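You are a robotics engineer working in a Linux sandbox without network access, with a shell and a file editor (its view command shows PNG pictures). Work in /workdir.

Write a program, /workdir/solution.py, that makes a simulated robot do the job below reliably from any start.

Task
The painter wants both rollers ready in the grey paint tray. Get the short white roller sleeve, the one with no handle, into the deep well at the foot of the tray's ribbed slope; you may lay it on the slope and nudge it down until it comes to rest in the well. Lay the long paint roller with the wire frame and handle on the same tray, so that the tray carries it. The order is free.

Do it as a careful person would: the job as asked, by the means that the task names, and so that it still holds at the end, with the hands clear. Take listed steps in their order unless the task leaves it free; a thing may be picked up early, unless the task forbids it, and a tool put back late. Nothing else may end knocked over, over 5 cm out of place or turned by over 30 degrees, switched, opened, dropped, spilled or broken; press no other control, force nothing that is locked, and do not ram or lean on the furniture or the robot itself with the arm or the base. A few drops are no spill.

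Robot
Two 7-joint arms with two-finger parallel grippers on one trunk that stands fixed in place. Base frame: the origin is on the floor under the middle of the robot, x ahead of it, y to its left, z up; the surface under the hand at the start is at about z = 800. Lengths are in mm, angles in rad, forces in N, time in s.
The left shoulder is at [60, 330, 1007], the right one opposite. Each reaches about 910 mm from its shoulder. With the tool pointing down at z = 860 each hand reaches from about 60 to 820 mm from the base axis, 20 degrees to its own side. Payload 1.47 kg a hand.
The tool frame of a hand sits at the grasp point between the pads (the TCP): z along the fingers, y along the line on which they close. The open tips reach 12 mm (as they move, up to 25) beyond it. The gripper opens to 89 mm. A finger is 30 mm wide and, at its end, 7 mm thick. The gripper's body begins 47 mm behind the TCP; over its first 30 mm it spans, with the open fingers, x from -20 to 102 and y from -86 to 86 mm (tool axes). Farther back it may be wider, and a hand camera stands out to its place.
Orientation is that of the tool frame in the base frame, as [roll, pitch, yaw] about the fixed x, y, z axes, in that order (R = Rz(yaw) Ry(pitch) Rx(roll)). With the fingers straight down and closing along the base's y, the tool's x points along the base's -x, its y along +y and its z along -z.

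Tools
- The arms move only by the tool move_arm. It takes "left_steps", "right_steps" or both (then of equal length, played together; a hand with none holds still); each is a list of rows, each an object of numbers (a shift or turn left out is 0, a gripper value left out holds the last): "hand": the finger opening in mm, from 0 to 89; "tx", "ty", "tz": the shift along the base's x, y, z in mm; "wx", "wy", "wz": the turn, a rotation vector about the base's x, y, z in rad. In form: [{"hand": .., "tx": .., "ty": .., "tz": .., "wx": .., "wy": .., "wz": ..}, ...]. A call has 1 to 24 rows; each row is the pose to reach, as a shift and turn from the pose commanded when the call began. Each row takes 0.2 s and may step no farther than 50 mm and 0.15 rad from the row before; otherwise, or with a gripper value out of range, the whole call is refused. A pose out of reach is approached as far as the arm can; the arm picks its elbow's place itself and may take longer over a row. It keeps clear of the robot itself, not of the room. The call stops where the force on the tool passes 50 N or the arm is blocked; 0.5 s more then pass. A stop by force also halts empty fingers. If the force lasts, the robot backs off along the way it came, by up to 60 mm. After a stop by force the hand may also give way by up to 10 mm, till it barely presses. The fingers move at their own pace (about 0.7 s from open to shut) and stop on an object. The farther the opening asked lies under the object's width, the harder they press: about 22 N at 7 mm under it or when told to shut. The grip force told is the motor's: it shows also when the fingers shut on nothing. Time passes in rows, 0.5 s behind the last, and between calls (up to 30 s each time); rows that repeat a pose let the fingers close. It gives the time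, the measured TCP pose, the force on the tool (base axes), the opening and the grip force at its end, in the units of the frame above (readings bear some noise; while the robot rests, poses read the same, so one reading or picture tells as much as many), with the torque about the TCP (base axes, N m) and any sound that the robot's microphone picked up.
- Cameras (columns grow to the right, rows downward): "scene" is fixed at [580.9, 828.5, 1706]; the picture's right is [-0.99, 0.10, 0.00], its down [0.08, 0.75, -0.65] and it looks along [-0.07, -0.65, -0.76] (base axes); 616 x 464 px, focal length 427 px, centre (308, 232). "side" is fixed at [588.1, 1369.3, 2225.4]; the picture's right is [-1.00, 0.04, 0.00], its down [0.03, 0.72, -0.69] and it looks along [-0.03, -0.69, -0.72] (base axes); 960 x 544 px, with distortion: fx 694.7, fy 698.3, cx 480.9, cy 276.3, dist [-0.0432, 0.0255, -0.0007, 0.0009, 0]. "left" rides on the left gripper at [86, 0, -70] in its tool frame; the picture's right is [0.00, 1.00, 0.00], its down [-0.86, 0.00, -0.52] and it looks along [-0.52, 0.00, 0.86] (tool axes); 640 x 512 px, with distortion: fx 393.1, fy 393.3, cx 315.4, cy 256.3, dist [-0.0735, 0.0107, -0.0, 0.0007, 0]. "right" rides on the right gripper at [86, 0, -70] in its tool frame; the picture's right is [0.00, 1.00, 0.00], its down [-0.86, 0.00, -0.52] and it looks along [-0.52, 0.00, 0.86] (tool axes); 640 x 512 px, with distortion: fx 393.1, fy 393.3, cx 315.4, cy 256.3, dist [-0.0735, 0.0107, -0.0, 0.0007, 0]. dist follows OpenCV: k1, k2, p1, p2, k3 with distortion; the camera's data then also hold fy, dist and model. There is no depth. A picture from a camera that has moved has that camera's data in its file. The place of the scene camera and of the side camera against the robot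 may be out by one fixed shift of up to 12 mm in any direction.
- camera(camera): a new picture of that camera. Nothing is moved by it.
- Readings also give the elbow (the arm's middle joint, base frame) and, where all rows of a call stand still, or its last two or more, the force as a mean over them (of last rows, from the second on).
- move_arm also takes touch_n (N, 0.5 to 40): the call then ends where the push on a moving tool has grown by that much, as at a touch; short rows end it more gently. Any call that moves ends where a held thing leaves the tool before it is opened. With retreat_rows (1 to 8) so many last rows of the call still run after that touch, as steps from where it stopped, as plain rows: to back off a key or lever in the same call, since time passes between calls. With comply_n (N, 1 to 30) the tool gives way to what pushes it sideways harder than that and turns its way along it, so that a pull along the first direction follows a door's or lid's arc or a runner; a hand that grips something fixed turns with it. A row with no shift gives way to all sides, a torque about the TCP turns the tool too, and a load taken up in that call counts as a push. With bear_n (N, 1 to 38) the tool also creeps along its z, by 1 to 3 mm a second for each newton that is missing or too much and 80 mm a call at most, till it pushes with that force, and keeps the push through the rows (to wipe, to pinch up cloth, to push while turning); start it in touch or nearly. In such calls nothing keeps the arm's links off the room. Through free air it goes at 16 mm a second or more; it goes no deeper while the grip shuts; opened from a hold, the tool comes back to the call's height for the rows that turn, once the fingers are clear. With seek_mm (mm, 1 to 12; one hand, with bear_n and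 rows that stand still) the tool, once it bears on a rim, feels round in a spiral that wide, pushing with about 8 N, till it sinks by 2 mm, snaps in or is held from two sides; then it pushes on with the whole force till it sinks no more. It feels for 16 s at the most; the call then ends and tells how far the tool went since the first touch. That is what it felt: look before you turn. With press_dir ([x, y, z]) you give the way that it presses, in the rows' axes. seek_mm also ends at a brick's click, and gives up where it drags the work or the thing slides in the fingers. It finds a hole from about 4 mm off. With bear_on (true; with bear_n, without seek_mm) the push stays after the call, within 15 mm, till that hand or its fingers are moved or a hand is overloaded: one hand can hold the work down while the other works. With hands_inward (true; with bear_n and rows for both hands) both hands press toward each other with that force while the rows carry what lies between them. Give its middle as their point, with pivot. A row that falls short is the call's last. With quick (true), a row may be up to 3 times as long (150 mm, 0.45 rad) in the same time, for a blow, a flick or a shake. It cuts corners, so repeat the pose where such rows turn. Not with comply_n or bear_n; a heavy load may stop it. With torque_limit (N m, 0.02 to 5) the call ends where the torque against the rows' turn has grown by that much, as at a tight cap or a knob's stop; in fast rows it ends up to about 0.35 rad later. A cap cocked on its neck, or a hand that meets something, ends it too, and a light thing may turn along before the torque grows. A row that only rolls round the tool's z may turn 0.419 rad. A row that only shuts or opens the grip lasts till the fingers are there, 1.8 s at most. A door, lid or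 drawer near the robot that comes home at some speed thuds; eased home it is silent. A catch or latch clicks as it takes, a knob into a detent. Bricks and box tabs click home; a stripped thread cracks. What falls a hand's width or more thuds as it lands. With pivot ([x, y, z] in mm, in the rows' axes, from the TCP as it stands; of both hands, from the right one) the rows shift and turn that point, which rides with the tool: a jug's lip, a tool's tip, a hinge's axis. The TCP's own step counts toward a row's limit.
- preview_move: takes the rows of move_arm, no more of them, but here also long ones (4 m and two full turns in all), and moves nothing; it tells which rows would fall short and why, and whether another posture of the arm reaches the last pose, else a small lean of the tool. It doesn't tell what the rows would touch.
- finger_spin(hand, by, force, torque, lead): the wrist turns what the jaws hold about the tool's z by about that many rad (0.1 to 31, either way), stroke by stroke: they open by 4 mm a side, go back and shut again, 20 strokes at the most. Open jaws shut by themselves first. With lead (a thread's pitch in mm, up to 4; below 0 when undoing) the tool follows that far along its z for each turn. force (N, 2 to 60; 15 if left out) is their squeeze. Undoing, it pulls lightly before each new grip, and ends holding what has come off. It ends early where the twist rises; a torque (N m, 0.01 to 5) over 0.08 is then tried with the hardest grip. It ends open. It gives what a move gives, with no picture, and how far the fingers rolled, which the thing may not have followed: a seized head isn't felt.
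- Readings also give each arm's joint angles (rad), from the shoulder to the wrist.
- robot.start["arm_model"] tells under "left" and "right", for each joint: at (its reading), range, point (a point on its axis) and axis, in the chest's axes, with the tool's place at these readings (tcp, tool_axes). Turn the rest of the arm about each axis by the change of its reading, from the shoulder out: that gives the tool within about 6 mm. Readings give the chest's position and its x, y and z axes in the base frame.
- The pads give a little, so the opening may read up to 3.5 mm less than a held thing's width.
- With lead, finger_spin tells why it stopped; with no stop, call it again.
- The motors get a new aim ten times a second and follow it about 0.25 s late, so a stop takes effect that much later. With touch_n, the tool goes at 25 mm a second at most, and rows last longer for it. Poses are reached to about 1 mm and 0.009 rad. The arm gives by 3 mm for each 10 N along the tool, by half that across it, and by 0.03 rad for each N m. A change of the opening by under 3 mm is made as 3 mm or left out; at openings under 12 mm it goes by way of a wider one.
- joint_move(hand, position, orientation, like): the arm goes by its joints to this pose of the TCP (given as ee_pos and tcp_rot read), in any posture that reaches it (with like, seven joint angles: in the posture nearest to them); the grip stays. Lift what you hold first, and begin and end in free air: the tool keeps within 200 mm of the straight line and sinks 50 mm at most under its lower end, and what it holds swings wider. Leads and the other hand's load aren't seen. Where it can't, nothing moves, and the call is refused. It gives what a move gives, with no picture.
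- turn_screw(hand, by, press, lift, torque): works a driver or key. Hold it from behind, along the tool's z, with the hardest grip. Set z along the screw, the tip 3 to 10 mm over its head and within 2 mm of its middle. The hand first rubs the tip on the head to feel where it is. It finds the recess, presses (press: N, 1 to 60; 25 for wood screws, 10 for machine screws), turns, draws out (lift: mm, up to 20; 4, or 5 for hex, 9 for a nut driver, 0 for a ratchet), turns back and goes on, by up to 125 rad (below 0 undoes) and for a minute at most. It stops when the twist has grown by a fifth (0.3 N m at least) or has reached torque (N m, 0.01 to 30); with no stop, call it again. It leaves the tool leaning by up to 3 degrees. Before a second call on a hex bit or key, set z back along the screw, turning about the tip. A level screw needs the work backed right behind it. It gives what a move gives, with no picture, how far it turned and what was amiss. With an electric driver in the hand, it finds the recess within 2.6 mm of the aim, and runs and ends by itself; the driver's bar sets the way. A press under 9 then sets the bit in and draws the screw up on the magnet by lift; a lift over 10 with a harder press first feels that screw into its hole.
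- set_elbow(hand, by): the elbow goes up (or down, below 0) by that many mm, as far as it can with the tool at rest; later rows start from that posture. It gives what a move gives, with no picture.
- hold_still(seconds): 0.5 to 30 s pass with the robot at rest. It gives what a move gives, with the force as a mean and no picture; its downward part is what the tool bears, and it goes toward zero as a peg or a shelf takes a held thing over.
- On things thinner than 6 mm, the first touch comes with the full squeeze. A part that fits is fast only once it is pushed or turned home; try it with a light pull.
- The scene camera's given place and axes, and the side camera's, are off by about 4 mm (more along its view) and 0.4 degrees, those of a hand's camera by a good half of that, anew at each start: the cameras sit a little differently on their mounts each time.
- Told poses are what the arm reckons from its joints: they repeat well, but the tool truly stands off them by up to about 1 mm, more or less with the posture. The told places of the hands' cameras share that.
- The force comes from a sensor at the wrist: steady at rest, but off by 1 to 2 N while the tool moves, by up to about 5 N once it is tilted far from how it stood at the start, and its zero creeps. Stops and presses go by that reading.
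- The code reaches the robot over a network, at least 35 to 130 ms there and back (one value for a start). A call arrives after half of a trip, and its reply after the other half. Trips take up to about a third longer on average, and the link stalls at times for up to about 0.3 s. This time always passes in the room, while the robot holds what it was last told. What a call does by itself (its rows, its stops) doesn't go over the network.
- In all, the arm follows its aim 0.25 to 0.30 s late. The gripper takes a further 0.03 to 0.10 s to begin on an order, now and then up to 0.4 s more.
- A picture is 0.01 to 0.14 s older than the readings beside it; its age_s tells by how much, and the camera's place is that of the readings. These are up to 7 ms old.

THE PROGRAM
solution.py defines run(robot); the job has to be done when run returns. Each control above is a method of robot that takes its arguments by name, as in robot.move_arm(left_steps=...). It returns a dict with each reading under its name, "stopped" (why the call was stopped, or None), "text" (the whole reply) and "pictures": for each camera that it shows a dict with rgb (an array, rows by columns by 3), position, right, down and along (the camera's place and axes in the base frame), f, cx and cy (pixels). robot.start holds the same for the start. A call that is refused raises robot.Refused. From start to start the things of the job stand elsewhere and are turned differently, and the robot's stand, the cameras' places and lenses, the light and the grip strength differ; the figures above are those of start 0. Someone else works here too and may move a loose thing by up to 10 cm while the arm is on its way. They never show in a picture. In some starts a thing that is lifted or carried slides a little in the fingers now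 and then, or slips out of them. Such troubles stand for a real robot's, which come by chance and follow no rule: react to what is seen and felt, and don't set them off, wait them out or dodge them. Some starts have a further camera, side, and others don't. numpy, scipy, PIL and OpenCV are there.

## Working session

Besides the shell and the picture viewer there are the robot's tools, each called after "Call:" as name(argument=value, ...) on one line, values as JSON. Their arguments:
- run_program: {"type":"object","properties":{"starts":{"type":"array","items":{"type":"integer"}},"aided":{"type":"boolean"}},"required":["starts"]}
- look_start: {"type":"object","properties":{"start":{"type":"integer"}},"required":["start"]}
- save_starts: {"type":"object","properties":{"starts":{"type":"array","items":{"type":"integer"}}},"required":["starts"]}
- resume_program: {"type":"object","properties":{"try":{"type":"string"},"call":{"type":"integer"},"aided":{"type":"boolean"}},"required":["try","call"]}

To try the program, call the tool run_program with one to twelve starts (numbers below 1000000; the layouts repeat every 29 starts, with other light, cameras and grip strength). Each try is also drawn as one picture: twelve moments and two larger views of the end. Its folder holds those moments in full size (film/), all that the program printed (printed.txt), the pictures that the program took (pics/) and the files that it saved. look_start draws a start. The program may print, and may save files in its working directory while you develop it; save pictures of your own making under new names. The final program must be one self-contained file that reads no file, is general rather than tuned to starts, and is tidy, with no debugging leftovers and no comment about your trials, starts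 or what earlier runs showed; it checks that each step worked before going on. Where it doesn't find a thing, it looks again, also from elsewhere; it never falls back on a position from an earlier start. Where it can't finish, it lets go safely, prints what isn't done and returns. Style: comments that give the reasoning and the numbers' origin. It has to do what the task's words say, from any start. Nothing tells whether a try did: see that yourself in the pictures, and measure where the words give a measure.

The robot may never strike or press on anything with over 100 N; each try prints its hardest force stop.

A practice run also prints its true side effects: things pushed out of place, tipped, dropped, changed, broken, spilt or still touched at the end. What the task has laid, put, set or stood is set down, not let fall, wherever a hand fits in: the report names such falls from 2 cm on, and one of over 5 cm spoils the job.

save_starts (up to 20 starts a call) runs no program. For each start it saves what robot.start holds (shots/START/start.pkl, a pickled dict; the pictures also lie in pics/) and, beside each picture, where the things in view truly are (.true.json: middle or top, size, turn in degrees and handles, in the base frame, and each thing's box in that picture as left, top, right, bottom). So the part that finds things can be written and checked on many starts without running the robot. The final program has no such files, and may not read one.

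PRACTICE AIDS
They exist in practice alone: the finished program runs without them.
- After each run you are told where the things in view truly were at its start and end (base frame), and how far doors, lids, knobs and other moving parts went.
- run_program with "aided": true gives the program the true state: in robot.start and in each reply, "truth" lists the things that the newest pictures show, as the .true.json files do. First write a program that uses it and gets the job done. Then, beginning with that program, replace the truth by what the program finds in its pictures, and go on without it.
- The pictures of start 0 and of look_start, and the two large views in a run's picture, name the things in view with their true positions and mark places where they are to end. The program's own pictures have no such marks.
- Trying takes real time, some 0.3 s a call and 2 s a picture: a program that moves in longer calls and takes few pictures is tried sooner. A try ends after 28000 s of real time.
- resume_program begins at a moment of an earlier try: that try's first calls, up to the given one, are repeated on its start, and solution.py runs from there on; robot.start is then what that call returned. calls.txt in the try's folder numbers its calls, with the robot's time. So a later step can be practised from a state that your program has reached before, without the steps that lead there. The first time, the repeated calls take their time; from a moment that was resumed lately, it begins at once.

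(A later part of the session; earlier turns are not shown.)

```bash
cd /workdir && ls && ls runs | tail -40 && wc -l src/*.py && cat runs/015_start0/dev.txt | head -150
```

```text
build.sh
dev
pics
runs
shots
solution.py
src
src_v1
src_v2
start0
009_start14
009_start20
009_start4
009_start7
009_start9
010_start0
010_start15
010_start9
011_start10
011_start12
011_start13
011_start15
011_start18
011_start2
011_start3
011_start9
012_start121
013_start11
013_start121
013_start16
013_start19
013_start22
013_start23
013_start27
013_start28
013_start6
013_start8
014_start1
014_start17
014_start21
014_start24
014_start25
014_start26
015_start0
015_start14
015_start20
015_start24
015_start4
015_start5
015_start7
   451 src/p1_see.py
   318 src/p2_arm.py
   436 src/p3_job.py
  1205 src/sol.py
  2410 total
   V0 [4] t=10.1 truth sleeve[638,-399,850]y-119t0 roller[793,304,829]y-1t0 tray[443,411,832]y98t0
  search_bench [6] (V0,V1) ((0.97,([642,-397,853],[0.0,0.01,1.0]))) next ((0.47,[840,-143,856]))
  search_bench [10] (V2,V3) ((0.97,([641,-397,850],[-0.01,0.0,1.0]))) next ((0.14,[769,-479,841]))
  search_tray [12] V4(0.91,Tray(446.3,409.8,97.8))
  choose [13] right(0.00,([641,-397,885],z[0.01,-0.0,-1.0]x[0.99,-0.11,0.01]),74.00)
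  take [20] ([641,-397,850],[-0.01,0.0,1.0]) open 33.6
** DROP ('ls', 1, 0.8) 16
   [31] HEARD thud
** [31] t=56.2 the left hand lost what it held
   V7 [36] t=64.3 truth sleeve[470,310,824]y-176t90 roller[793,304,829]y-1t0 tray[443,411,833]y98t0
  search_bench [38] (V7,V8) ((1.00,([474,309,828],[-0.07,1.0,0.06]))) next ((0.21,[574,60,813]))
  search_bench [42] (V9,V10) ((1.00,([472,310,825],[-0.07,1.0,0.02]))) next ()
  search_tray [44] V11(0.88,Tray(447.2,409.7,97.9)) local (0.88,Tray(447.1,409.8,98.0))
  search_bench [48] (V12,V13) ((0.85,([916,308,833],[0.01,1.0,-0.01]))) next ((0.23,[915,396,835]))
  search_bench [52] (V14,V15) ((0.86,([915,309,833],[0.01,1.0,-0.02]))) next ((0.35,[1005,400,837]))
  find_handle [52] (0.83,([915,309,833],[0.01,1.0,-0.02],[-1.0,0.01,-0.07],-6.67))
  choose [53] left(1.37,([812,303,834],z[0.31,-0.0,-0.95]x[0.95,-0.01,0.31]),36.00)
  take [60] ([915,310,833],[0.01,1.0,-0.02]) open 6.7
** DROP ('lr', 4, 0.5) 7
** [64] t=114.3 the left hand lost what it held
   V18 [68] t=119.4 truth sleeve[470,310,824]y-176t90 roller[480,317,892]y49t11 tray[443,411,832]y98t0
  search_bench [70] (V18,V19) ((0.93,([557,412,889],[-0.75,0.64,-0.18]))) next ()
  search_bench [74] (V20,V21) ((0.97,([557,413,890],[-0.75,0.64,-0.19]))) next ((0.28,[503,459,880]))
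  find_handle [74] (0.91,([557,413,890],[-0.75,0.64,-0.19],[-0.64,-0.77,-0.04],-7.40))
  search_tray [76] V22(0.75,Tray(446.6,410.2,97.6)) local (0.75,Tray(446.6,410.2,97.6))
  choose [77] left(0.04,([557,413,894],z[0.15,-0.13,-0.98]x[0.75,-0.64,0.19]),78.00)
  take [83] ([556,412,890],[-0.75,0.64,-0.19]) open 57.5
   V25 [92] t=160.9 truth sleeve[471,310,824]y-176t90 roller[458,360,985]y97t6 tray[444,412,832]y98t0
  search_tray [92] V25(0.71,Tray(440.1,416.1,97.4)) local (0.71,Tray(440.1,416.1,97.4))
   [95] t=169.1 STOP  row 9 (left hand): the force on the tool changed  [436.5, 478.9, 875.3] [616.9, 37.0, 1138.1] 57.5 88.8
  lay [97] ([437,479,876],z[0.01,-0.08,-1.0]x[0.99,0.13,0.0]) dz -0.4
   V26 [101] t=177.1 truth sleeve[471,311,824]y-176t90 roller[456,360,882]y97t6 tray[445,412,832]y98t0
  search_bench [103] (V26,V27) ((0.99,([438,477,872],[0.99,0.13,-0.0]))) next ((0.33,[514,487,869]))
  search_bench [107] (V28,V29) ((1.00,([438,477,873],[0.99,0.13,0.01]))) next ((0.33,[515,488,871]))
  find_handle [107] (1.00,([438,477,873],[0.99,0.13,0.01],[0.13,-0.99,0.07],6.44))
  search_tray [109] V30(0.85,Tray(448.8,410.7,98.0)) local (0.81,Tray(448.8,410.6,98.0))
  search_bench [113] (V31,V32) ((0.42,([471,340,849],[-0.05,-0.06,1.0]))) next ()
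  search_bench [117] (V33,V34) ((0.61,([473,335,841],[-0.05,-0.12,0.99]))) next ((0.48,[510,479,864]))
  search_bench [121] (V35,V36) ((0.64,([472,332,848],[-0.05,-0.2,0.98]))) next ((0.31,[438,469,869]))
  search_bench [125] (V37,V38) ((0.46,([841,-141,853],[-0.11,0.08,0.99]))) next ((0.44,[844,-714,811]))
  search_bench [131] (V39,V40) ((0.54,([848,-145,834],[-0.11,-0.09,0.99]))) next ((0.45,[577,36,856]))
  search_bench [135] (V41,V42) ((0.50,([840,-140,843],[0.1,0.0,1.0]))) next ()
  search_bench [139] (V43,V44) ((0.17,([419,-34,854],[-0.05,0.04,1.0]))) next ((0.11,[427,-128,847]))
  search_bench [143] (V45,V46) ((0.46,([510,478,866],[0.99,0.15,0.03]))) next ((0.46,[370,459,867]))
  search_bench [148] (V47,V48) ((0.63,([475,309,824],[-0.07,1.0,0.02]))) next ((0.41,[467,470,871]))
  search_bench [152] (V49,V50) ((0.36,([474,310,824],[-0.09,1.0,0.04]))) next ()
  search_bench [156] (V51,V52) ((0.52,([788,-749,814],[0.02,1.0,-0.09]))) next ((0.25,[443,-407,826]))
  search_bench [160] (V53,V54) ((0.45,([366,476,871],[0.99,0.14,-0.09]))) next ((0.42,[501,495,868]))
** [160] t=256.2 the sleeve wasn't found
  search_bench [166] (V55,V56) ((0.49,([473,334,845],[-0.07,-0.16,0.98]))) next ((0.46,[507,497,869]))
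  search_bench [170] (V57,V58) ((0.43,([839,-144,855],[-0.11,0.07,0.99]))) next ((0.27,[439,-450,828]))
  search_bench [175] (V59,V60) ((0.51,([849,-144,833],[-0.09,-0.09,0.99]))) next ((0.43,[576,38,853]))
  search_bench [179] (V61,V62) ((0.33,([418,-129,836],[-0.01,0.03,1.0]))) next ((0.17,[420,-31,842]))
  search_bench [183] (V63,V64) ((0.48,([369,459,866],[0.99,0.14,-0.03]))) next ((0.46,[508,497,869]))
  search_bench [187] (V65,V66) ((0.62,([477,308,829],[-0.02,0.99,0.1]))) next ((0.34,[469,473,860]))
  search_bench [191] (V67,V68) ((0.53,([472,341,847],[-0.04,-0.04,1.0]))) next ()
  search_bench [195] (V69,V70) ((0.52,([781,-718,841],[-0.23,0.03,0.97]))) next ((0.25,[442,-407,822]))
  search_bench [199] (V71,V72) ((0.48,([473,308,833],[0.16,0.98,0.07]))) next ((0.45,[366,476,870]))
** [199] t=310.5 the sleeve wasn't found
  search_bench [205] (V73,V74) ((0.61,([473,332,839],[-0.06,-0.18,0.98]))) next ((0.46,[508,477,868]))
  search_bench [209] (V75,V76) ((0.61,([472,334,843],[-0.06,-0.14,0.99]))) next ((0.19,[403,464,869]))
  search_bench [213] (V77,V78) ((0.47,([839,-143,857],[-0.11,0.06,0.99]))) next ((0.25,[428,-408,819]))
  search_bench [219] (V79,V80) ((0.47,([848,-146,839],[-0.04,-0.12,0.99]))) next ((0.46,[577,36,854]))
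  search_bench [223] (V81,V82) ((0.18,([420,-34,851],[-0.04,0.06,1.0]))) next ((0.12,[418,-139,803]))
  search_bench [227] (V83,V84) ((0.49,([365,477,869],[0.99,0.16,-0.04]))) next ((0.45,[509,497,867]))
  search_bench [231] (V85,V86) ((0.71,([476,308,828],[-0.06,1.0,0.03]))) next ((0.33,[474,472,864]))
  search_bench [235] (V87,V88) ((0.43,([474,310,822],[-0.08,1.0,-0.0]))) next ()
  search_bench [239] (V89,V90) ((0.52,([790,-752,803],[0.01,1.0,-0.07]))) next ((0.34,[773,-731,871]))
  search_bench [243] (V91,V92) ((0.45,([366,458,872],[0.99,0.1,-0.02]))) next ((0.43,[500,495,868]))
** [243] t=370.4 the sleeve wasn't found
  search_bench [249] (V93,V94) ((0.50,([473,330,845],[-0.06,-0.22,0.97]))) next ((0.47,[509,479,864]))
  search_bench [253] (V95,V96) ((0.50,([841,-141,852],[-0.12,0.05,0.99]))) next ((0.24,[430,-407,823]))
  search_bench [258] (V97,V98) ((0.54,([831,-131,861],[-0.2,0.05,0.98]))) next ((0.45,[577,37,854]))
  search_bench [262] (V99,V100) ((0.50,([840,-140,847],[0.05,0.02,1.0]))) next ()
  search_bench [266] (V101,V102) ((0.20,([419,-126,854],[-0.06,-0.03,1.0]))) next ((0.18,[419,-35,851]))
  search_bench [270] (V103,V104) ((0.46,([369,459,868],[0.99,0.12,0.03]))) next ((0.46,[510,478,867]))
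  search_bench [275] (V105,V106) ((0.75,([474,309,822],[-0.09,1.0,0.02]))) next ((0.38,[481,472,870]))
  search_bench [279] (V107,V108) ((0.52,([474,335,840],[-0.07,-0.16,0.99]))) next ()
  search_bench [283] (V109,V110) ((0.52,([789,-749,812],[0.02,1.0,-0.04]))) next ((0.23,[443,-406,825]))
  search_bench [287] (V111,V112) ((0.44,([365,476,871],[0.99,0.15,-0.06]))) next ((0.43,[500,495,870]))
** [287] t=430.8 the sleeve wasn't found
  search_bench [293] (V113,V114) ((0.56,([472,334,842],[-0.05,-0.12,0.99]))) next ((0.47,[508,478,865]))
  search_bench [297] (V115,V116) ((0.64,([474,309,843],[-0.05,-0.07,1.0]))) next ((0.44,[507,478,869]))
  search_bench [301] (V117,V118) ((0.49,([843,-140,849],[-0.13,0.08,0.99]))) next ((0.25,[423,-410,816]))
  search_bench [307] (V119,V120) ((0.53,([845,-144,839],[-0.11,-0.09,0.99]))) next ((0.47,[577,36,854]))
  search_bench [311] (V121,V122) ((0.28,([422,-129,854],[-0.06,0.04,1.0]))) next ((0.18,[419,-34,848]))
  search_bench [315] (V123,V124) ((0.46,([369,458,868],[0.99,0.13,-0.01]))) next ((0.44,[508,496,869]))
  search_bench [319] (V125,V126) ((0.81,([473,309,822],[-0.06,1.0,0.03]))) next ((0.31,[617,48,866]))
  search_bench [323] (V127,V128) ((0.38,([472,327,844],[-0.07,-0.05,1.0]))) next ()
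  search_bench [327] (V129,V130) ((0.51,([786,-748,815],[0.03,0.99,-0.1]))) next ((0.26,[443,-407,826]))
  search_bench [331] (V131,V132) ((0.51,([481,333,851],[0.23,-0.06,0.97]))) next ((0.45,[363,476,868]))
** [331] t=491.0 the sleeve wasn't found
  search_bench [337] (V133,V134) ((0.51,([473,331,841],[-0.04,-0.19,0.98]))) next ((0.47,[506,495,871]))
  search_bench [341] (V135,V136) ((0.44,([840,-142,854],[-0.11,0.04,0.99]))) next ((0.23,[426,-450,821]))
  search_bench [346] (V137,V138) ((0.52,([847,-145,838],[-0.1,-0.09,0.99]))) next ((0.43,[576,37,855]))
  search_bench [350] (V139,V140) ((0.19,([419,-35,853],[-0.04,0.03,1.0]))) next ((0.11,[418,-139,804]))
  search_bench [354] (V141,V142) ((0.49,([365,477,870],[0.99,0.15,-0.03]))) next ((0.46,[510,478,865]))
  search_bench [358] (V143,V144) ((0.66,([474,309,824],[-0.09,1.0,-0.02]))) next ((0.28,[468,471,863]))
  search_bench [362] (V145,V146) ((0.38,([475,310,818],[-0.08,1.0,-0.02]))) next ()
  search_bench [366] (V147,V148) ((0.34,([779,-738,847],[0.01,1.0,-0.08]))) next ((0.22,[441,-407,821]))
  search_bench [370] (V149,V150) ((0.46,([501,496,873],[0.99,0.12,-0.05]))) next ((0.44,[367,477,872]))
** [370] t=543.0 the sleeve wasn't found
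  search_bench [376] (V151,V152) ((0.51,([473,331,841],[-0.05,-0.2,0.98]))) next ((0.48,[509,477,866]))
  search_bench [380] (V153,V154) ((0.48,([841,-143,852],[-0.14,0.02,0.99]))) next ((0.23,[442,-450,832]))
  search_bench [385] (V155,V156) ((0.54,([847,-145,835],[-0.1,-0.09,0.99]))) next ((0.46,[577,37,852]))
  search_bench [389] (V157,V158) ((0.50,([840,-142,840],[0.11,-0.0,0.99]))) next ()
  search_bench [393] (V159,V160) ((0.25,([413,-130,850],[-0.13,0.03,0.99]))) next ((0.17,[419,-32,848]))
  search_bench [397] (V161,V162) ((0.49,([366,476,872],[0.99,0.14,-0.0]))) next ((0.46,[509,477,868]))
  search_bench [402] (V163,V164) ((0.76,([472,309,825],[-0.04,1.0,-0.01]))) next ((0.40,[466,470,868]))
  search_bench [406] (V165,V166) ((0.35,([474,310,824],[-0.08,1.0,0.02]))) next ()
  search_bench [410] (V167,V168) ((0.51,([789,-750,811],[0.01,1.0,-0.04]))) next ((0.25,[445,-409,829]))
  search_bench [414] (V169,V170) ((0.45,([366,477,870],[0.99,0.13,-0.1]))) next ((0.45,[501,495,872]))
** [414] t=606.0 the sleeve wasn't found
  search_bench [420] (V171,V172) ((0.61,([473,332,844],[-0.06,-0.17,0.98]))) next ((0.47,[508,477,867]))
  search_bench [424] (V173,V174) ((0.64,([473,334,836],[-0.06,-0.12,0.99]))) next ((0.30,[423,466,869]))
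  search_bench [428] (V175,V176) ((0.46,([841,-140,850],[-0.1,0.07,0.99]))) next ((0.26,[439,-450,827]))
  search_bench [434] (V177,V178) ((0.54,([847,-145,835],[-0.11,-0.09,0.99]))) next ((0.45,[576,37,855]))
  search_bench [438] (V179,V180) ((0.49,([840,-140,842],[0.08,0.0,1.0]))) next ()
  search_bench [442] (V181,V182) ((0.19,([420,-33,849],[-0.05,0.04,1.0]))) next ((0.12,[420,-97,816]))
  search_bench [446] (V183,V184) ((0.49,([366,477,871],[0.99,0.15,-0.02]))) next ((0.45,[507,496,870]))
  search_bench [451] (V185,V186) ((0.72,([474,308,827],[0.06,1.0,0.08]))) next ((0.41,[466,470,869]))
  search_bench [455] (V187,V188) ((0.38,([475,310,814],[-0.07,1.0,-0.04]))) next ()
  search_bench [459] (V189,V190) ((0.51,([788,-751,810],[-0.0,1.0,-0.01]))) next ((0.25,[441,-407,821]))
  search_bench [463] (V191,V192) ((0.52,([481,332,850],[0.29,-0.06,0.96]))) next ((0.47,[500,495,868]))
** [463] t=671.8 the sleeve wasn't found
  search_bench [469] (V193,V194) ((0.98,([438,478,873],[0.99,0.13,0.0]))) next ((0.21,[353,466,870]))
  search_bench [473] (V195,V196) ((0.99,([438,477,874],[0.99,0.13,-0.0]))) next ((0.30,[522,488,872]))
  find_handle [473] (0.98,([438,477,874],[0.99,0.13,-0.0],[0.13,-0.99,0.05],6.50))
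  search_tray [475] V197(0.85,Tray(448.4,411.0,98.0)) local (0.83,Tray(448.4,411.1,98.0))
** [476] t=692.6 Not done: the sleeve isn't seen in the tray's well.
```

```bash
cd /workdir && cat src/p1_see.py
```

```text
"""Put the short roller sleeve into the paint tray's well and lay the long roller on the tray.

The sleeve stands beyond the left arm's reach and the well may lie beyond the right arm's, so
the right hand lifts the sleeve and hands it over; the left hand lays it on the well's floor.
The left hand then lays the long roller's head on the ribbed slope, its handle on the rim.
Things are found by fitting their outlines to the hand cameras' pictures. Every step is checked
by sight or touch, and after a miss or a slip the thing is looked for anew.

Lengths are in mm and angles in rad, in the base frame unless a name says otherwise.
"""
from collections import namedtuple
from itertools import product

import cv2
import numpy as np
from scipy.spatial.transform import Rotation

BENCH = 800.0

# Sizes of the things, measured in pictures.
Size = namedtuple("Size", "radius length rounding")
SLEEVE = Size(20.0, 100.0, 7.0)
HEAD = Size(29.0, 234.0, 5.0)
GRIP = Size(16.0, 80.0, 0.0)        # the black part of the long roller's handle
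GRIP_AT = 215.0                  # from the head's axis to the middle of that part
COLLAR_AT = 160.0                # ... to the yellow collar in front of it
WIRE_AT = 101.0                  # ... to the straight wire, a finger clear of its bend
HANDLE_END = 272.0

# The tray's frame: origin in its middle, x from the well up the slope.
TRAY_HALF = np.array([170.0, 140.0])
RIM_Z, RIM_WIDTH = 865.0, 8.0
WELL_Z = 804.0
WELL_X, WELL_HALF_Y = (-149.0, -50.0), 115.0
RIB_PITCH, RIB_SWEEP = 16.0, 0.18

UP = np.array([0.0, 0.0, 1.0])
Pose = namedtuple("Pose", "p R")
Cylinder = namedtuple("Cylinder", "centre axis")
Roller = namedtuple("Roller", "centre axis out shift")   # out: toward the handle, which is
                                                         # set off along the axis by shift


def unit(v):
    return v / (np.linalg.norm(v, axis=-1, keepdims=True) + 1e-9)


def dot(a, b):
    return np.sum(a * b, axis=-1, keepdims=True)


def turned(rotvec):
    return Rotation.from_rotvec(rotvec).as_matrix()


def level(angle):
    """Level unit vectors with these headings."""
    angle = np.asarray(angle, float)
    return np.stack([np.cos(angle), np.sin(angle), np.zeros_like(angle)], -1)


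def ramp(x, low, high):
    return np.clip((x - low) / (high - low), 0.0, 1.0)


def slope_z(x):
    """Height of the ribbed slope at x in the tray's frame."""
    return 831.0 + 0.15 * x


def tray_top(x, y):
    """Height of the tray's surface at these points of its frame; beside it, that of the bench."""
    floor = np.minimum(slope_z(x), WELL_Z + np.maximum(x - WELL_X[1], 0.0))
    wall = ramp(np.maximum(np.abs(x) + WELL_X[0], np.abs(y) - WELL_HALF_Y), 0.0, 14.0)
    inside = (np.abs(x) < TRAY_HALF[0] + 3.0) & (np.abs(y) < TRAY_HALF[1] + 3.0)
    return np.where(inside, np.maximum(floor, WELL_Z + wall * (RIM_Z - WELL_Z)), BENCH)


class Tray(namedtuple("Tray", "x y yaw")):
    """Place of the tray. Its frame keeps the base frame's z."""

    def to_base(self, points):
        return np.asarray(points, float) @ turned(UP * self.yaw).T + [self.x, self.y, 0.0]

    def to_own(self, points):
        return (np.asarray(points, float) - [self.x, self.y, 0.0]) @ turned(UP * self.yaw)


# ---------------------------------------------------------------------------------- pictures

def log_colours(picture):
    rgb = cv2.GaussianBlur(picture["rgb"].astype(np.float32), (0, 0), 0.8)
    red, green, blue = cv2.split(np.log(rgb + 2.0))
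    return red - blue, red - green, blue


def wood_colour(picture):
    """The bench's colour in this camera: the reference that takes out light and colour cast."""
    warm, tint, blue = log_colours(picture)
    wood = (warm > 0.45) & (warm < 1.1) & (blue > np.log(25.0))
    if wood.mean() < 0.02:
        return 0.7, 0.27, np.log(55.0)      # a usual bench
    return [float(np.median(channel[wood])) for channel in (warm, tint, blue)]


class View:
    """One picture, with its camera model and the colour maps that the finders read."""

    def __init__(self, picture, wood, hidden=()):
        self.picture = picture
        self.position = np.asarray(picture["position"], float)
        self.axes = np.array([picture["right"], picture["down"], picture["along"]], float)
        warm, tint, blue = (c - w for c, w in zip(log_colours(picture), wood))
        # Against the wood, white and grey are 0.5 less warm and yellow 0.4 warmer. Wood, white
        # and grey lie on one line of tint against warmth; yellow is 0.2 off it.
        tint = tint - 0.38 * warm
        self.blue = blue
        self.neutral = ramp(-warm, 0.2, 0.38) * ramp(-np.abs(tint), -0.14, -0.08)
        self.yellow = ramp(warm, 0.05, 0.22) * ramp(-tint, 0.06, 0.13)
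        self.white = blue - 0.5 * warm          # wood 0, tray 0.75, fleece 1.1
        self.black = -(blue + np.maximum(warm, -0.2)) / 0.3
        # The fleece is cream, -0.42 on this scale; white plastic has -0.51 and the tray -0.57.
        # Deep shade, where dark things take on the wood's glow, counts half.
        cream = cv2.medianBlur(warm - 2.0 * tint + 0.07 * blue, 5)
        lit = (ramp(blue, -1.0, -0.7) + ramp(blue, -0.2, 0.1)) / 2
        fleece = (ramp(cream, -0.515, -0.465) * ramp(-warm, 0.2, 0.38) * lit
                  * ramp(-np.abs(cv2.medianBlur(tint, 5)), -0.06, -0.04))
        # A roller is fleece with yellow ends. Thin seams between two other colours are dropped.
        self.roller = cv2.morphologyEx(np.maximum(fleece, self.yellow), cv2.MORPH_OPEN, np.ones((5, 5)))
        self.roller = cv2.morphologyEx(self.roller, cv2.MORPH_CLOSE, np.ones((5, 5)))
        self.clear = np.ones(blue.shape, np.float32)
        for corners in hidden:
            self.hide(corners)

    def hide(self, corners):
        """Mark what lies behind a body with these corners as not seen."""
        hull = cv2.convexHull(np.clip(self.project(corners), -3e3, 3e3).astype(np.int32))
        cv2.fillConvexPoly(self.clear, hull, 0.0)

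    def project(self, points):
        local = (points - self.position) @ self.axes.T
        depth = np.maximum(local[..., 2], 5.0)
        x, y = local[..., 0] / depth, local[..., 1] / depth
        k1, k2, p1, p2, k3 = self.picture.get("dist", [0.0] * 5)
        r2 = np.minimum(x * x + y * y, 2.0)     # the lens model holds only near the picture
        gain = 1.0 + r2 * (k1 + r2 * (k2 + r2 * k3))
        u = x * gain + 2 * p1 * x * y + p2 * (r2 + 2 * x * x)
        v = y * gain + 2 * p2 * x * y + p1 * (r2 + 2 * y * y)
        f = self.picture["f"]
        return np.stack([self.picture["cx"] + f * u,
                         self.picture["cy"] + self.picture.get("fy", f) * v], -1)

    def read(self, uv, *maps):
        """The maps' values at these pixels; 0 outside the picture."""
        flat = uv.reshape(-1, 2).astype(np.float32)
        grid = np.concatenate([flat, np.zeros((1024 - len(flat) % 1024, 2), np.float32)])
        grid = grid.reshape(-1, 1024, 2)
        return [cv2.remap(m, grid, None, cv2.INTER_LINEAR).ravel()[:len(flat)]
                .reshape(uv.shape[:-1]) for m in maps]

    def at(self, points, *maps):
        return self.read(self.project(points), *maps)


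# ------------------------------------------------------------------------------ edge fitting

LEAST_FALL = {"white": 0.06, "roller": 0.35}       # well above the grain of each map


def find_edges(view, channel, points, tangents, reach):
    """Look across a model's outline, `reach` mm either way, for a fall in that colour map.

    Returns the outline's pixels and normals, each edge's offset in pixels, whether it is
    distinct, and whether the place could be seen.
    """
    uv = view.project(points)
    along = unit(view.project(points + tangents) - uv)
    normals = np.stack([along[:, 1], -along[:, 0]], -1)
    per_mm = view.picture["f"] / np.linalg.norm(points - view.position, axis=1)
    steps = np.linspace(-1.25, 1.25, 31)
    offsets = np.maximum(reach * per_mm, 4.0)[:, None] * steps
    clear, value = view.read(uv[:, None] + offsets[..., None] * normals[:, None],
                             view.clear, getattr(view, channel))
    steepness = value[:, 2:-4] - value[:, 4:-2]
    best = np.argmax(steepness * (1.0 - 0.5 * steps[3:-3] ** 2), axis=1)    # near edges first
    rows = np.arange(len(points))
    seen = clear.min(axis=1) > 0.99
    distinct = seen & (value[rows, best] - value[rows, best + 6] > LEAST_FALL[channel]) & (0 < best) & (best < 24)
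    return uv, normals, offsets[rows, best + 3], distinct, seen


def fit_outline(views, channel, outline, spread, reaches):
    """Move a model until its outline lies on the pictures' edges (robust Gauss-Newton).

    outline(change, view) gives 3-D points and tangents for a change of the model's parameters;
    `spread` tells how far each is expected to change. Returns the change and, for each view,
    which points were seen and which lie on an edge.
    """
    spread = np.asarray(spread, float)
    change = np.zeros(len(spread))
    for reach in reaches:
        rows, gaps = [np.diag(1.0 / spread)], [-change / spread]
        for view in views:
            points, tangents = outline(change, view)
            uv, normals, offset, distinct, _ = find_edges(view, channel, points, tangents, reach)
            slopes = [dot(view.project(outline(change + d, view)[0]) - uv, normals)[:, 0] / d.sum()
                      for d in np.diag(spread * 1e-3)]
            noise = edge_noise(view, points)[distinct]
            rows.append(np.array(slopes).T[distinct] / noise[:, None])
            gaps.append(offset[distinct] / noise)
        rows, gaps = np.vstack(rows), np.concatenate(gaps)
        weight = np.ones(len(gaps))
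        for _ in range(6):
            step = np.linalg.lstsq(rows * weight[:, None], gaps * weight, rcond=None)[0]
            weight = 1.0 / np.sqrt(1.0 + (rows @ step - gaps) ** 2)
            weight[:len(spread)] = 1.0
        change = change + step
    support = []
    for view in views:
        points, tangents = outline(change, view)
        _, _, offset, distinct, seen = find_edges(view, channel, points, tangents, 5.0)
        support.append((seen, distinct & (np.abs(offset) < 1.5 * edge_noise(view, points))))
    return change, support


def edge_noise(view, points):
    """In pixels: one pixel of blur, and 1 mm for the camera's mount and rounded edges."""
    return 1.0 + view.picture["f"] / np.linalg.norm(points - view.position, axis=1)


# --------------------------------------------------------------------------------- cylinders

def half_height(axis, size):
    """How far a cylinder with this axis reaches below its middle."""
    steep = min(abs(axis[2]), 1.0)
    return size.length / 2 * steep + size.radius * np.sqrt(1.0 - steep ** 2)


def silhouette(view, centre, axis, size, count, grown=0.0):
    """Points and tangents round the outline of cylinders (arrays ... x 3) as the view sees them.

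    There are `count` points on each of: one side, one end, the other side, the other end.
    Rounded edges make it the outline of a smaller, sharp cylinder, set out by their radius.
    """
    radius, length = size.radius - size.rounding, size.length - 2 * size.rounding
    centre, axis = centre[..., None, :], axis[..., None, :]
    sight = centre - view.position
    ahead = dot(sight, axis)
    away = sight - ahead * axis
    grazing = np.arcsin(np.minimum(radius / (np.linalg.norm(away, axis=-1, keepdims=True) + 1e-9), 0.95))
    away = unit(away)
    side = np.cross(axis, away)
    share = ((np.arange(count) + 0.5) / count * 2.0 - 1.0)[:, None]
    points, tangents = [], []
    for sign in (1.0, -1.0):
        points.append(centre + sign * share * length / 2 * axis
                      + radius * (sign * np.cos(grazing) * side - np.sin(grazing) * away))
        tangents.append(np.broadcast_to(sign * axis, points[-1].shape))
        # Of an end that faces the camera the far arc is outline, else the near one.
        far = np.where(sign * ahead + length / 2 < 0, 1.0, -1.0)
        angle = share * 0.9 * (np.pi / 2 + far * grazing)
        points.append(centre + sign * length / 2 * axis
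                      + radius * (far * np.cos(angle) * away - sign * np.sin(angle) * side))
        tangents.append(-far * np.sin(angle) * away - sign * np.cos(angle) * side)
    points, tangents = np.concatenate(points, -2), np.concatenate(tangents, -2)
    outward = unit(np.cross(tangents, points - view.position))
    return points + (size.rounding + grown) * outward, tangents


def contrast(view, channel, centres, axes, size, margin):
    """For each cylinder and outline part, up to 1: the colour map is higher inside than outside."""
    rings = silhouette(view, centres, axes, size, 4, np.reshape([-margin, margin], (2, 1, 1, 1)))[0]
    (inside, outside), clear = view.at(rings, channel, view.clear)
    seen = clear.min(axis=0)
    # What can't be seen counts a little, so that a thing partly in view still ranks.
    score = np.clip(inside - outside, -0.5, 1.0) * seen + 0.2 * (1.0 - seen)
    return score.reshape(len(centres), 4, 4).mean(-1)


def fit_cylinder(views, guess, size, shift=(12.0, 12.0, 12.0), tilt=0.1):
    """Refine a white cylinder. Returns it and, for each view, its outline's seen and confirmed points."""
    across = unit(np.cross(guess.axis, UP if abs(guess.axis[2]) < 0.7 else level(0.0)))
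    tilts = np.array([across, np.cross(guess.axis, across)])

    def changed(change):
        return Cylinder(guess.centre + change[:3], unit(guess.axis + change[3:] @ tilts))

    change, support = fit_outline(
        views, "roller", lambda c, view: silhouette(view, *changed(c), size, 14),
        [*shift, tilt, tilt], (12.0, 8.0, 5.0, 4.0))
    return changed(change), support


def filled(view, cylinder, size):
    """Share of the cylinder's picture that has a roller's colours, as far as it is in view."""
    side = unit(np.cross(cylinder.axis, cylinder.centre - view.position))
    points = np.array([cylinder.centre + t * size.length * cylinder.axis + s * size.radius * side
                       for t in np.linspace(-0.42, 0.42, 9) for s in (-0.6, 0.0, 0.6)])
    roller, clear = view.at(points, view.roller, view.clear)
    return float(((roller * clear).sum() + 0.1) / (clear.sum() + 0.1))


def seen_again(view, cylinder, size):
    """The cylinder as one close picture shows it, or None if it has gone.

    Shade may blur a part of its outline, but of those in view a side and an end must be there.
    """
    fitted, ((seen, on),) = fit_cylinder([view], cylinder, size, shift=(5.0, 5.0, 1.5), tilt=0.03)
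    seen, on = (points.reshape(2, 2, -1).sum(-1) for points in (seen, on))
    missing = (seen >= 5).any(axis=0) & (on < np.maximum(0.5 * seen, 2)).all(axis=0)
    if missing.any() or filled(view, fitted, size) < 0.6 or np.linalg.norm(fitted.centre - cylinder.centre) > 12.0:
        return None
    return fitted


def cylinder_guesses(views, size, heights, near):
    """Places and axes worth testing: lying at one of the heights or, for the sleeve, standing."""
    low, high = ([150.0, -850.0], [1020.0, 850.0]) if near is None else (near[:2] - 140, near[:2] + 140)
    xy = np.stack(np.meshgrid(*map(np.arange, low, high, (7.0, 7.0))), -1).reshape(-1, 2)
    headings = level(np.linspace(0.0, np.pi, int(size.length / 6.5), endpoint=False))
    poses = [(z, headings) for z in heights]
    if size is SLEEVE:
        poses.append((BENCH + size.length / 2, UP[None]))
    centres, axes = [], []
    for z, directions in poses:
        places = np.column_stack([xy, np.full(len(xy), z)])
        # A quick test spares most of the work: every picture must show a roller's colours there.
        places = places[np.min([view.at(places, view.roller)[0] for view in views], axis=0) > 0.5]
        centres.append(np.repeat(places, len(directions), 0))
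        axes.append(np.tile(directions, (len(places), 1)))
    return np.concatenate(centres), np.concatenate(axes)


def search_bench(views, size, heights, near=None):
    """Cylinders on the bench, or within 140 mm of `near`: a list of (quality, cylinder), best first."""
    centres, axes = cylinder_guesses(views, size, heights, near)
    score = np.zeros(len(centres))
    for view, first in product(views, range(0, len(centres), 5000)):
        batch = slice(first, first + 5000)
        score[batch] += contrast(view, view.roller, centres[batch], axes[batch], size, 6.0).mean(-1) / len(views)
    fits = []
    for _ in range(10):
        if not np.any(score > 0.25):
            break
        i = score.argmax()
        score[(np.linalg.norm(centres - centres[i], axis=1) < 25.0) & (np.abs(axes @ axes[i]) > 0.9)] = 0.0
        cylinder, support = fit_cylinder(views, Cylinder(centres[i], axes[i]), size)
        quality = np.mean([on.mean() / max(seen.mean(), 0.7) * filled(view, cylinder, size)
                           for view, (seen, on) in zip(views, support)])
        if cylinder.centre[2] - half_height(cylinder.axis, size) > BENCH - 20.0:    # not a splash of paint
            fits.append((quality, cylinder))
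    found = []
    for quality, cylinder in sorted(fits, key=lambda fit: -fit[0]):
        if all(np.linalg.norm(cylinder.centre - better.centre) > 70.0 for _, better in found):
            found.append((quality, cylinder))
    return found


def handle_corners(roller):
    """Corners of a box round the roller's handle."""
    above = np.cross(roller.axis, roller.out)
    return np.array([roller.centre + along * roller.out + (roller.shift + side) * roller.axis + z * above
                     for along in (COLLAR_AT - 20.0, HANDLE_END) for side in (-16.0, 16.0) for z in (-10.0, 10.0)])


def find_handle(views, head):
    """Complete a roller's head by its handle, black with a yellow collar. Returns (score, roller)."""
    across = unit(np.cross(head.axis, UP))
    above = np.cross(across, head.axis)
    side, incline, shift = np.array(list(product((1, -1), np.arange(-0.4, 0.7, 0.015), np.arange(-14, 15, 2)))).T
    outs = (side * np.cos(incline))[:, None] * across + np.sin(incline)[:, None] * above
    roots = head.centre + shift[:, None] * head.axis
    score = 0.0
    for view in views:
        grip = sum(contrast(view, view.black, roots + GRIP_AT * outs, outs, GRIP, margin)[:, ::2].mean(-1)
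                   for margin in (2.5, 5.0)) / 2
        collar = (roots + COLLAR_AT * outs)[:, None] + np.linspace(-9, 9, 5)[:, None] * head.axis
        score = score + (grip + view.at(collar, view.yellow)[0].mean(-1)) / (2 * len(views))
    # Pictures from above tell the incline poorly; most often the handle rests on the bench.
    over_bench = (roots + (GRIP_AT + 20.0) * outs)[:, 2] - GRIP.radius - BENCH
    score = score + 0.15 * (np.abs(over_bench) < 3.0) - (over_bench < -5.0)
    # The score's top is flat: take its middle, not its first point.
    top = (score > score.max() - 0.04) & (side == side[score.argmax()])
    return score.max(), Roller(*head, unit(outs[top].mean(0)), shift[top].mean())


# -------------------------------------------------------------------------------------- tray

def rim_outline(tray):
    """Points and tangents on the rim's outer and inner edge, short of its rounded corners."""
    points, tangents = [], []
    for inset, z, way in ((1.0, RIM_Z - 3.0, -1.0), (RIM_WIDTH, RIM_Z - 1.0, 1.0)):
        for k, sign in product((0, 1), (1.0, -1.0)):
            side = np.full((24, 3), z)
            side[:, k] = sign * (TRAY_HALF[k] - inset)
            side[:, 1 - k] = np.linspace(-1, 1, 24) * (TRAY_HALF[1 - k] - 25.0)
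            points.append(side)
            # The rim is whiter than what lies on either side of it.
            tangents.append(np.tile(way * np.cross(UP, sign * np.eye(3)[k]), (24, 1)))
    return tray.to_base(np.vstack(points)), np.vstack(tangents) @ turned(UP * tray.yaw).T


def fit_tray(view, guess, reaches=(12.0, 8.0, 5.0, 4.0)):
    """Refine the tray's place. Returns (quality, tray); it takes an end and a side to fix it."""
    change, ((_, on),) = fit_outline(
        [view], "white", lambda c, _: rim_outline(Tray(*(np.array(guess) + c))), [10.0, 10.0, 0.05], reaches)
    return float(on.reshape(2, 2, -1).mean(axis=(0, 2)).min()), Tray(*(np.array(guess) + change))


def rib_strength(view, tray):
    """How clearly the slope shows ribs at their pitch: tells the tray's two ends apart."""
    x, y = np.meshgrid(np.arange(36.0, 36.0 + 6 * RIB_PITCH), np.arange(-90.0, 91.0, 3.0))
    swept = x - RIB_SWEEP * np.abs(y)
    blue, clear = view.at(tray.to_base(np.stack([swept, y, slope_z(swept)], -1)), view.blue, view.clear)
    detail = np.clip(np.diff(blue, axis=1), -0.05, 0.05) * (clear[:, 1:] * clear[:, :-1] > 0.99)
    return sum(abs((detail * np.exp(2j * np.pi * k * x[:, 1:] / RIB_PITCH)).mean()) for k in (1, 2, 3))


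def search_tray(view, known=None):
    """Find the tray as a grey rectangle on wood. Returns (quality, tray).

    Its ends are told apart by the ribs or, where a roller hides these, by its `known` heading.
    """
    cell = 5.0
    x, y = np.meshgrid(np.arange(0.0, 1100.0, cell), np.arange(-400.0, 1000.0, cell))
    neutral, blue, clear = view.at(np.stack([x, y, np.full_like(x, RIM_Z - 10.0)], -1),
                                   view.neutral, view.blue, view.clear)
    grey = ((2.0 * neutral * ramp(blue, -0.5, -0.2) - 1.0) * clear).astype(np.float32)
    u, v = np.meshgrid(*[np.arange(-50, 51) * cell] * 2)
    peaks = []
    for yaw in np.radians(np.arange(0.0, 180.0, 3.0)):
        beyond = np.maximum(np.abs(u * np.cos(yaw) + v * np.sin(yaw)) - TRAY_HALF[0],
                            np.abs(v * np.cos(yaw) - u * np.sin(yaw)) - TRAY_HALF[1])
        inside, ring = beyond < 0, (beyond >= 0) & (beyond < 25)
        kernel = (inside / inside.sum() + (inside & (beyond > -25)) / ring.sum() - ring / ring.sum())
        match = cv2.filter2D(grey, -1, kernel.astype(np.float32), borderType=cv2.BORDER_CONSTANT)
        match[(x < 250) | (x > 850)] = -3.0     # beyond lie the floor and the wall, grey too
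        peaks.append((match.max(), Tray(x.flat[match.argmax()], y.flat[match.argmax()], yaw)))
    # Seen in part, the tray matches nearly as well crosswise: keep both ways.
    first = max(peaks)[1]
    second = max(peak for peak in peaks if abs(np.cos(peak[1].yaw - first.yaw)) < 0.5)[1]
    # The walls' edges run beside the rim's and can catch the fit, so it starts from several places.
    fits = [max(fit_tray(view, Tray(*rough.to_base([dx, dy, 0.0])[:2], rough.yaw), (20.0, 12.0, 8.0, 5.0, 4.0))
                for dx, dy in product((-20.0, 0.0, 20.0), repeat=2)) for rough in (first, second)]
    fits += [(quality, tray._replace(yaw=tray.yaw - np.pi)) for quality, tray in fits]
    ribs = [rib_strength(view, tray) for _, tray in fits]
    if max(ribs) > 2.5 * sorted(ribs)[-2]:
        return fits[np.argmax(ribs)]
    if known is not None:
        return max(fits, key=lambda fit: np.cos(fit[1].yaw - known.yaw))
    return 0.0, first
```

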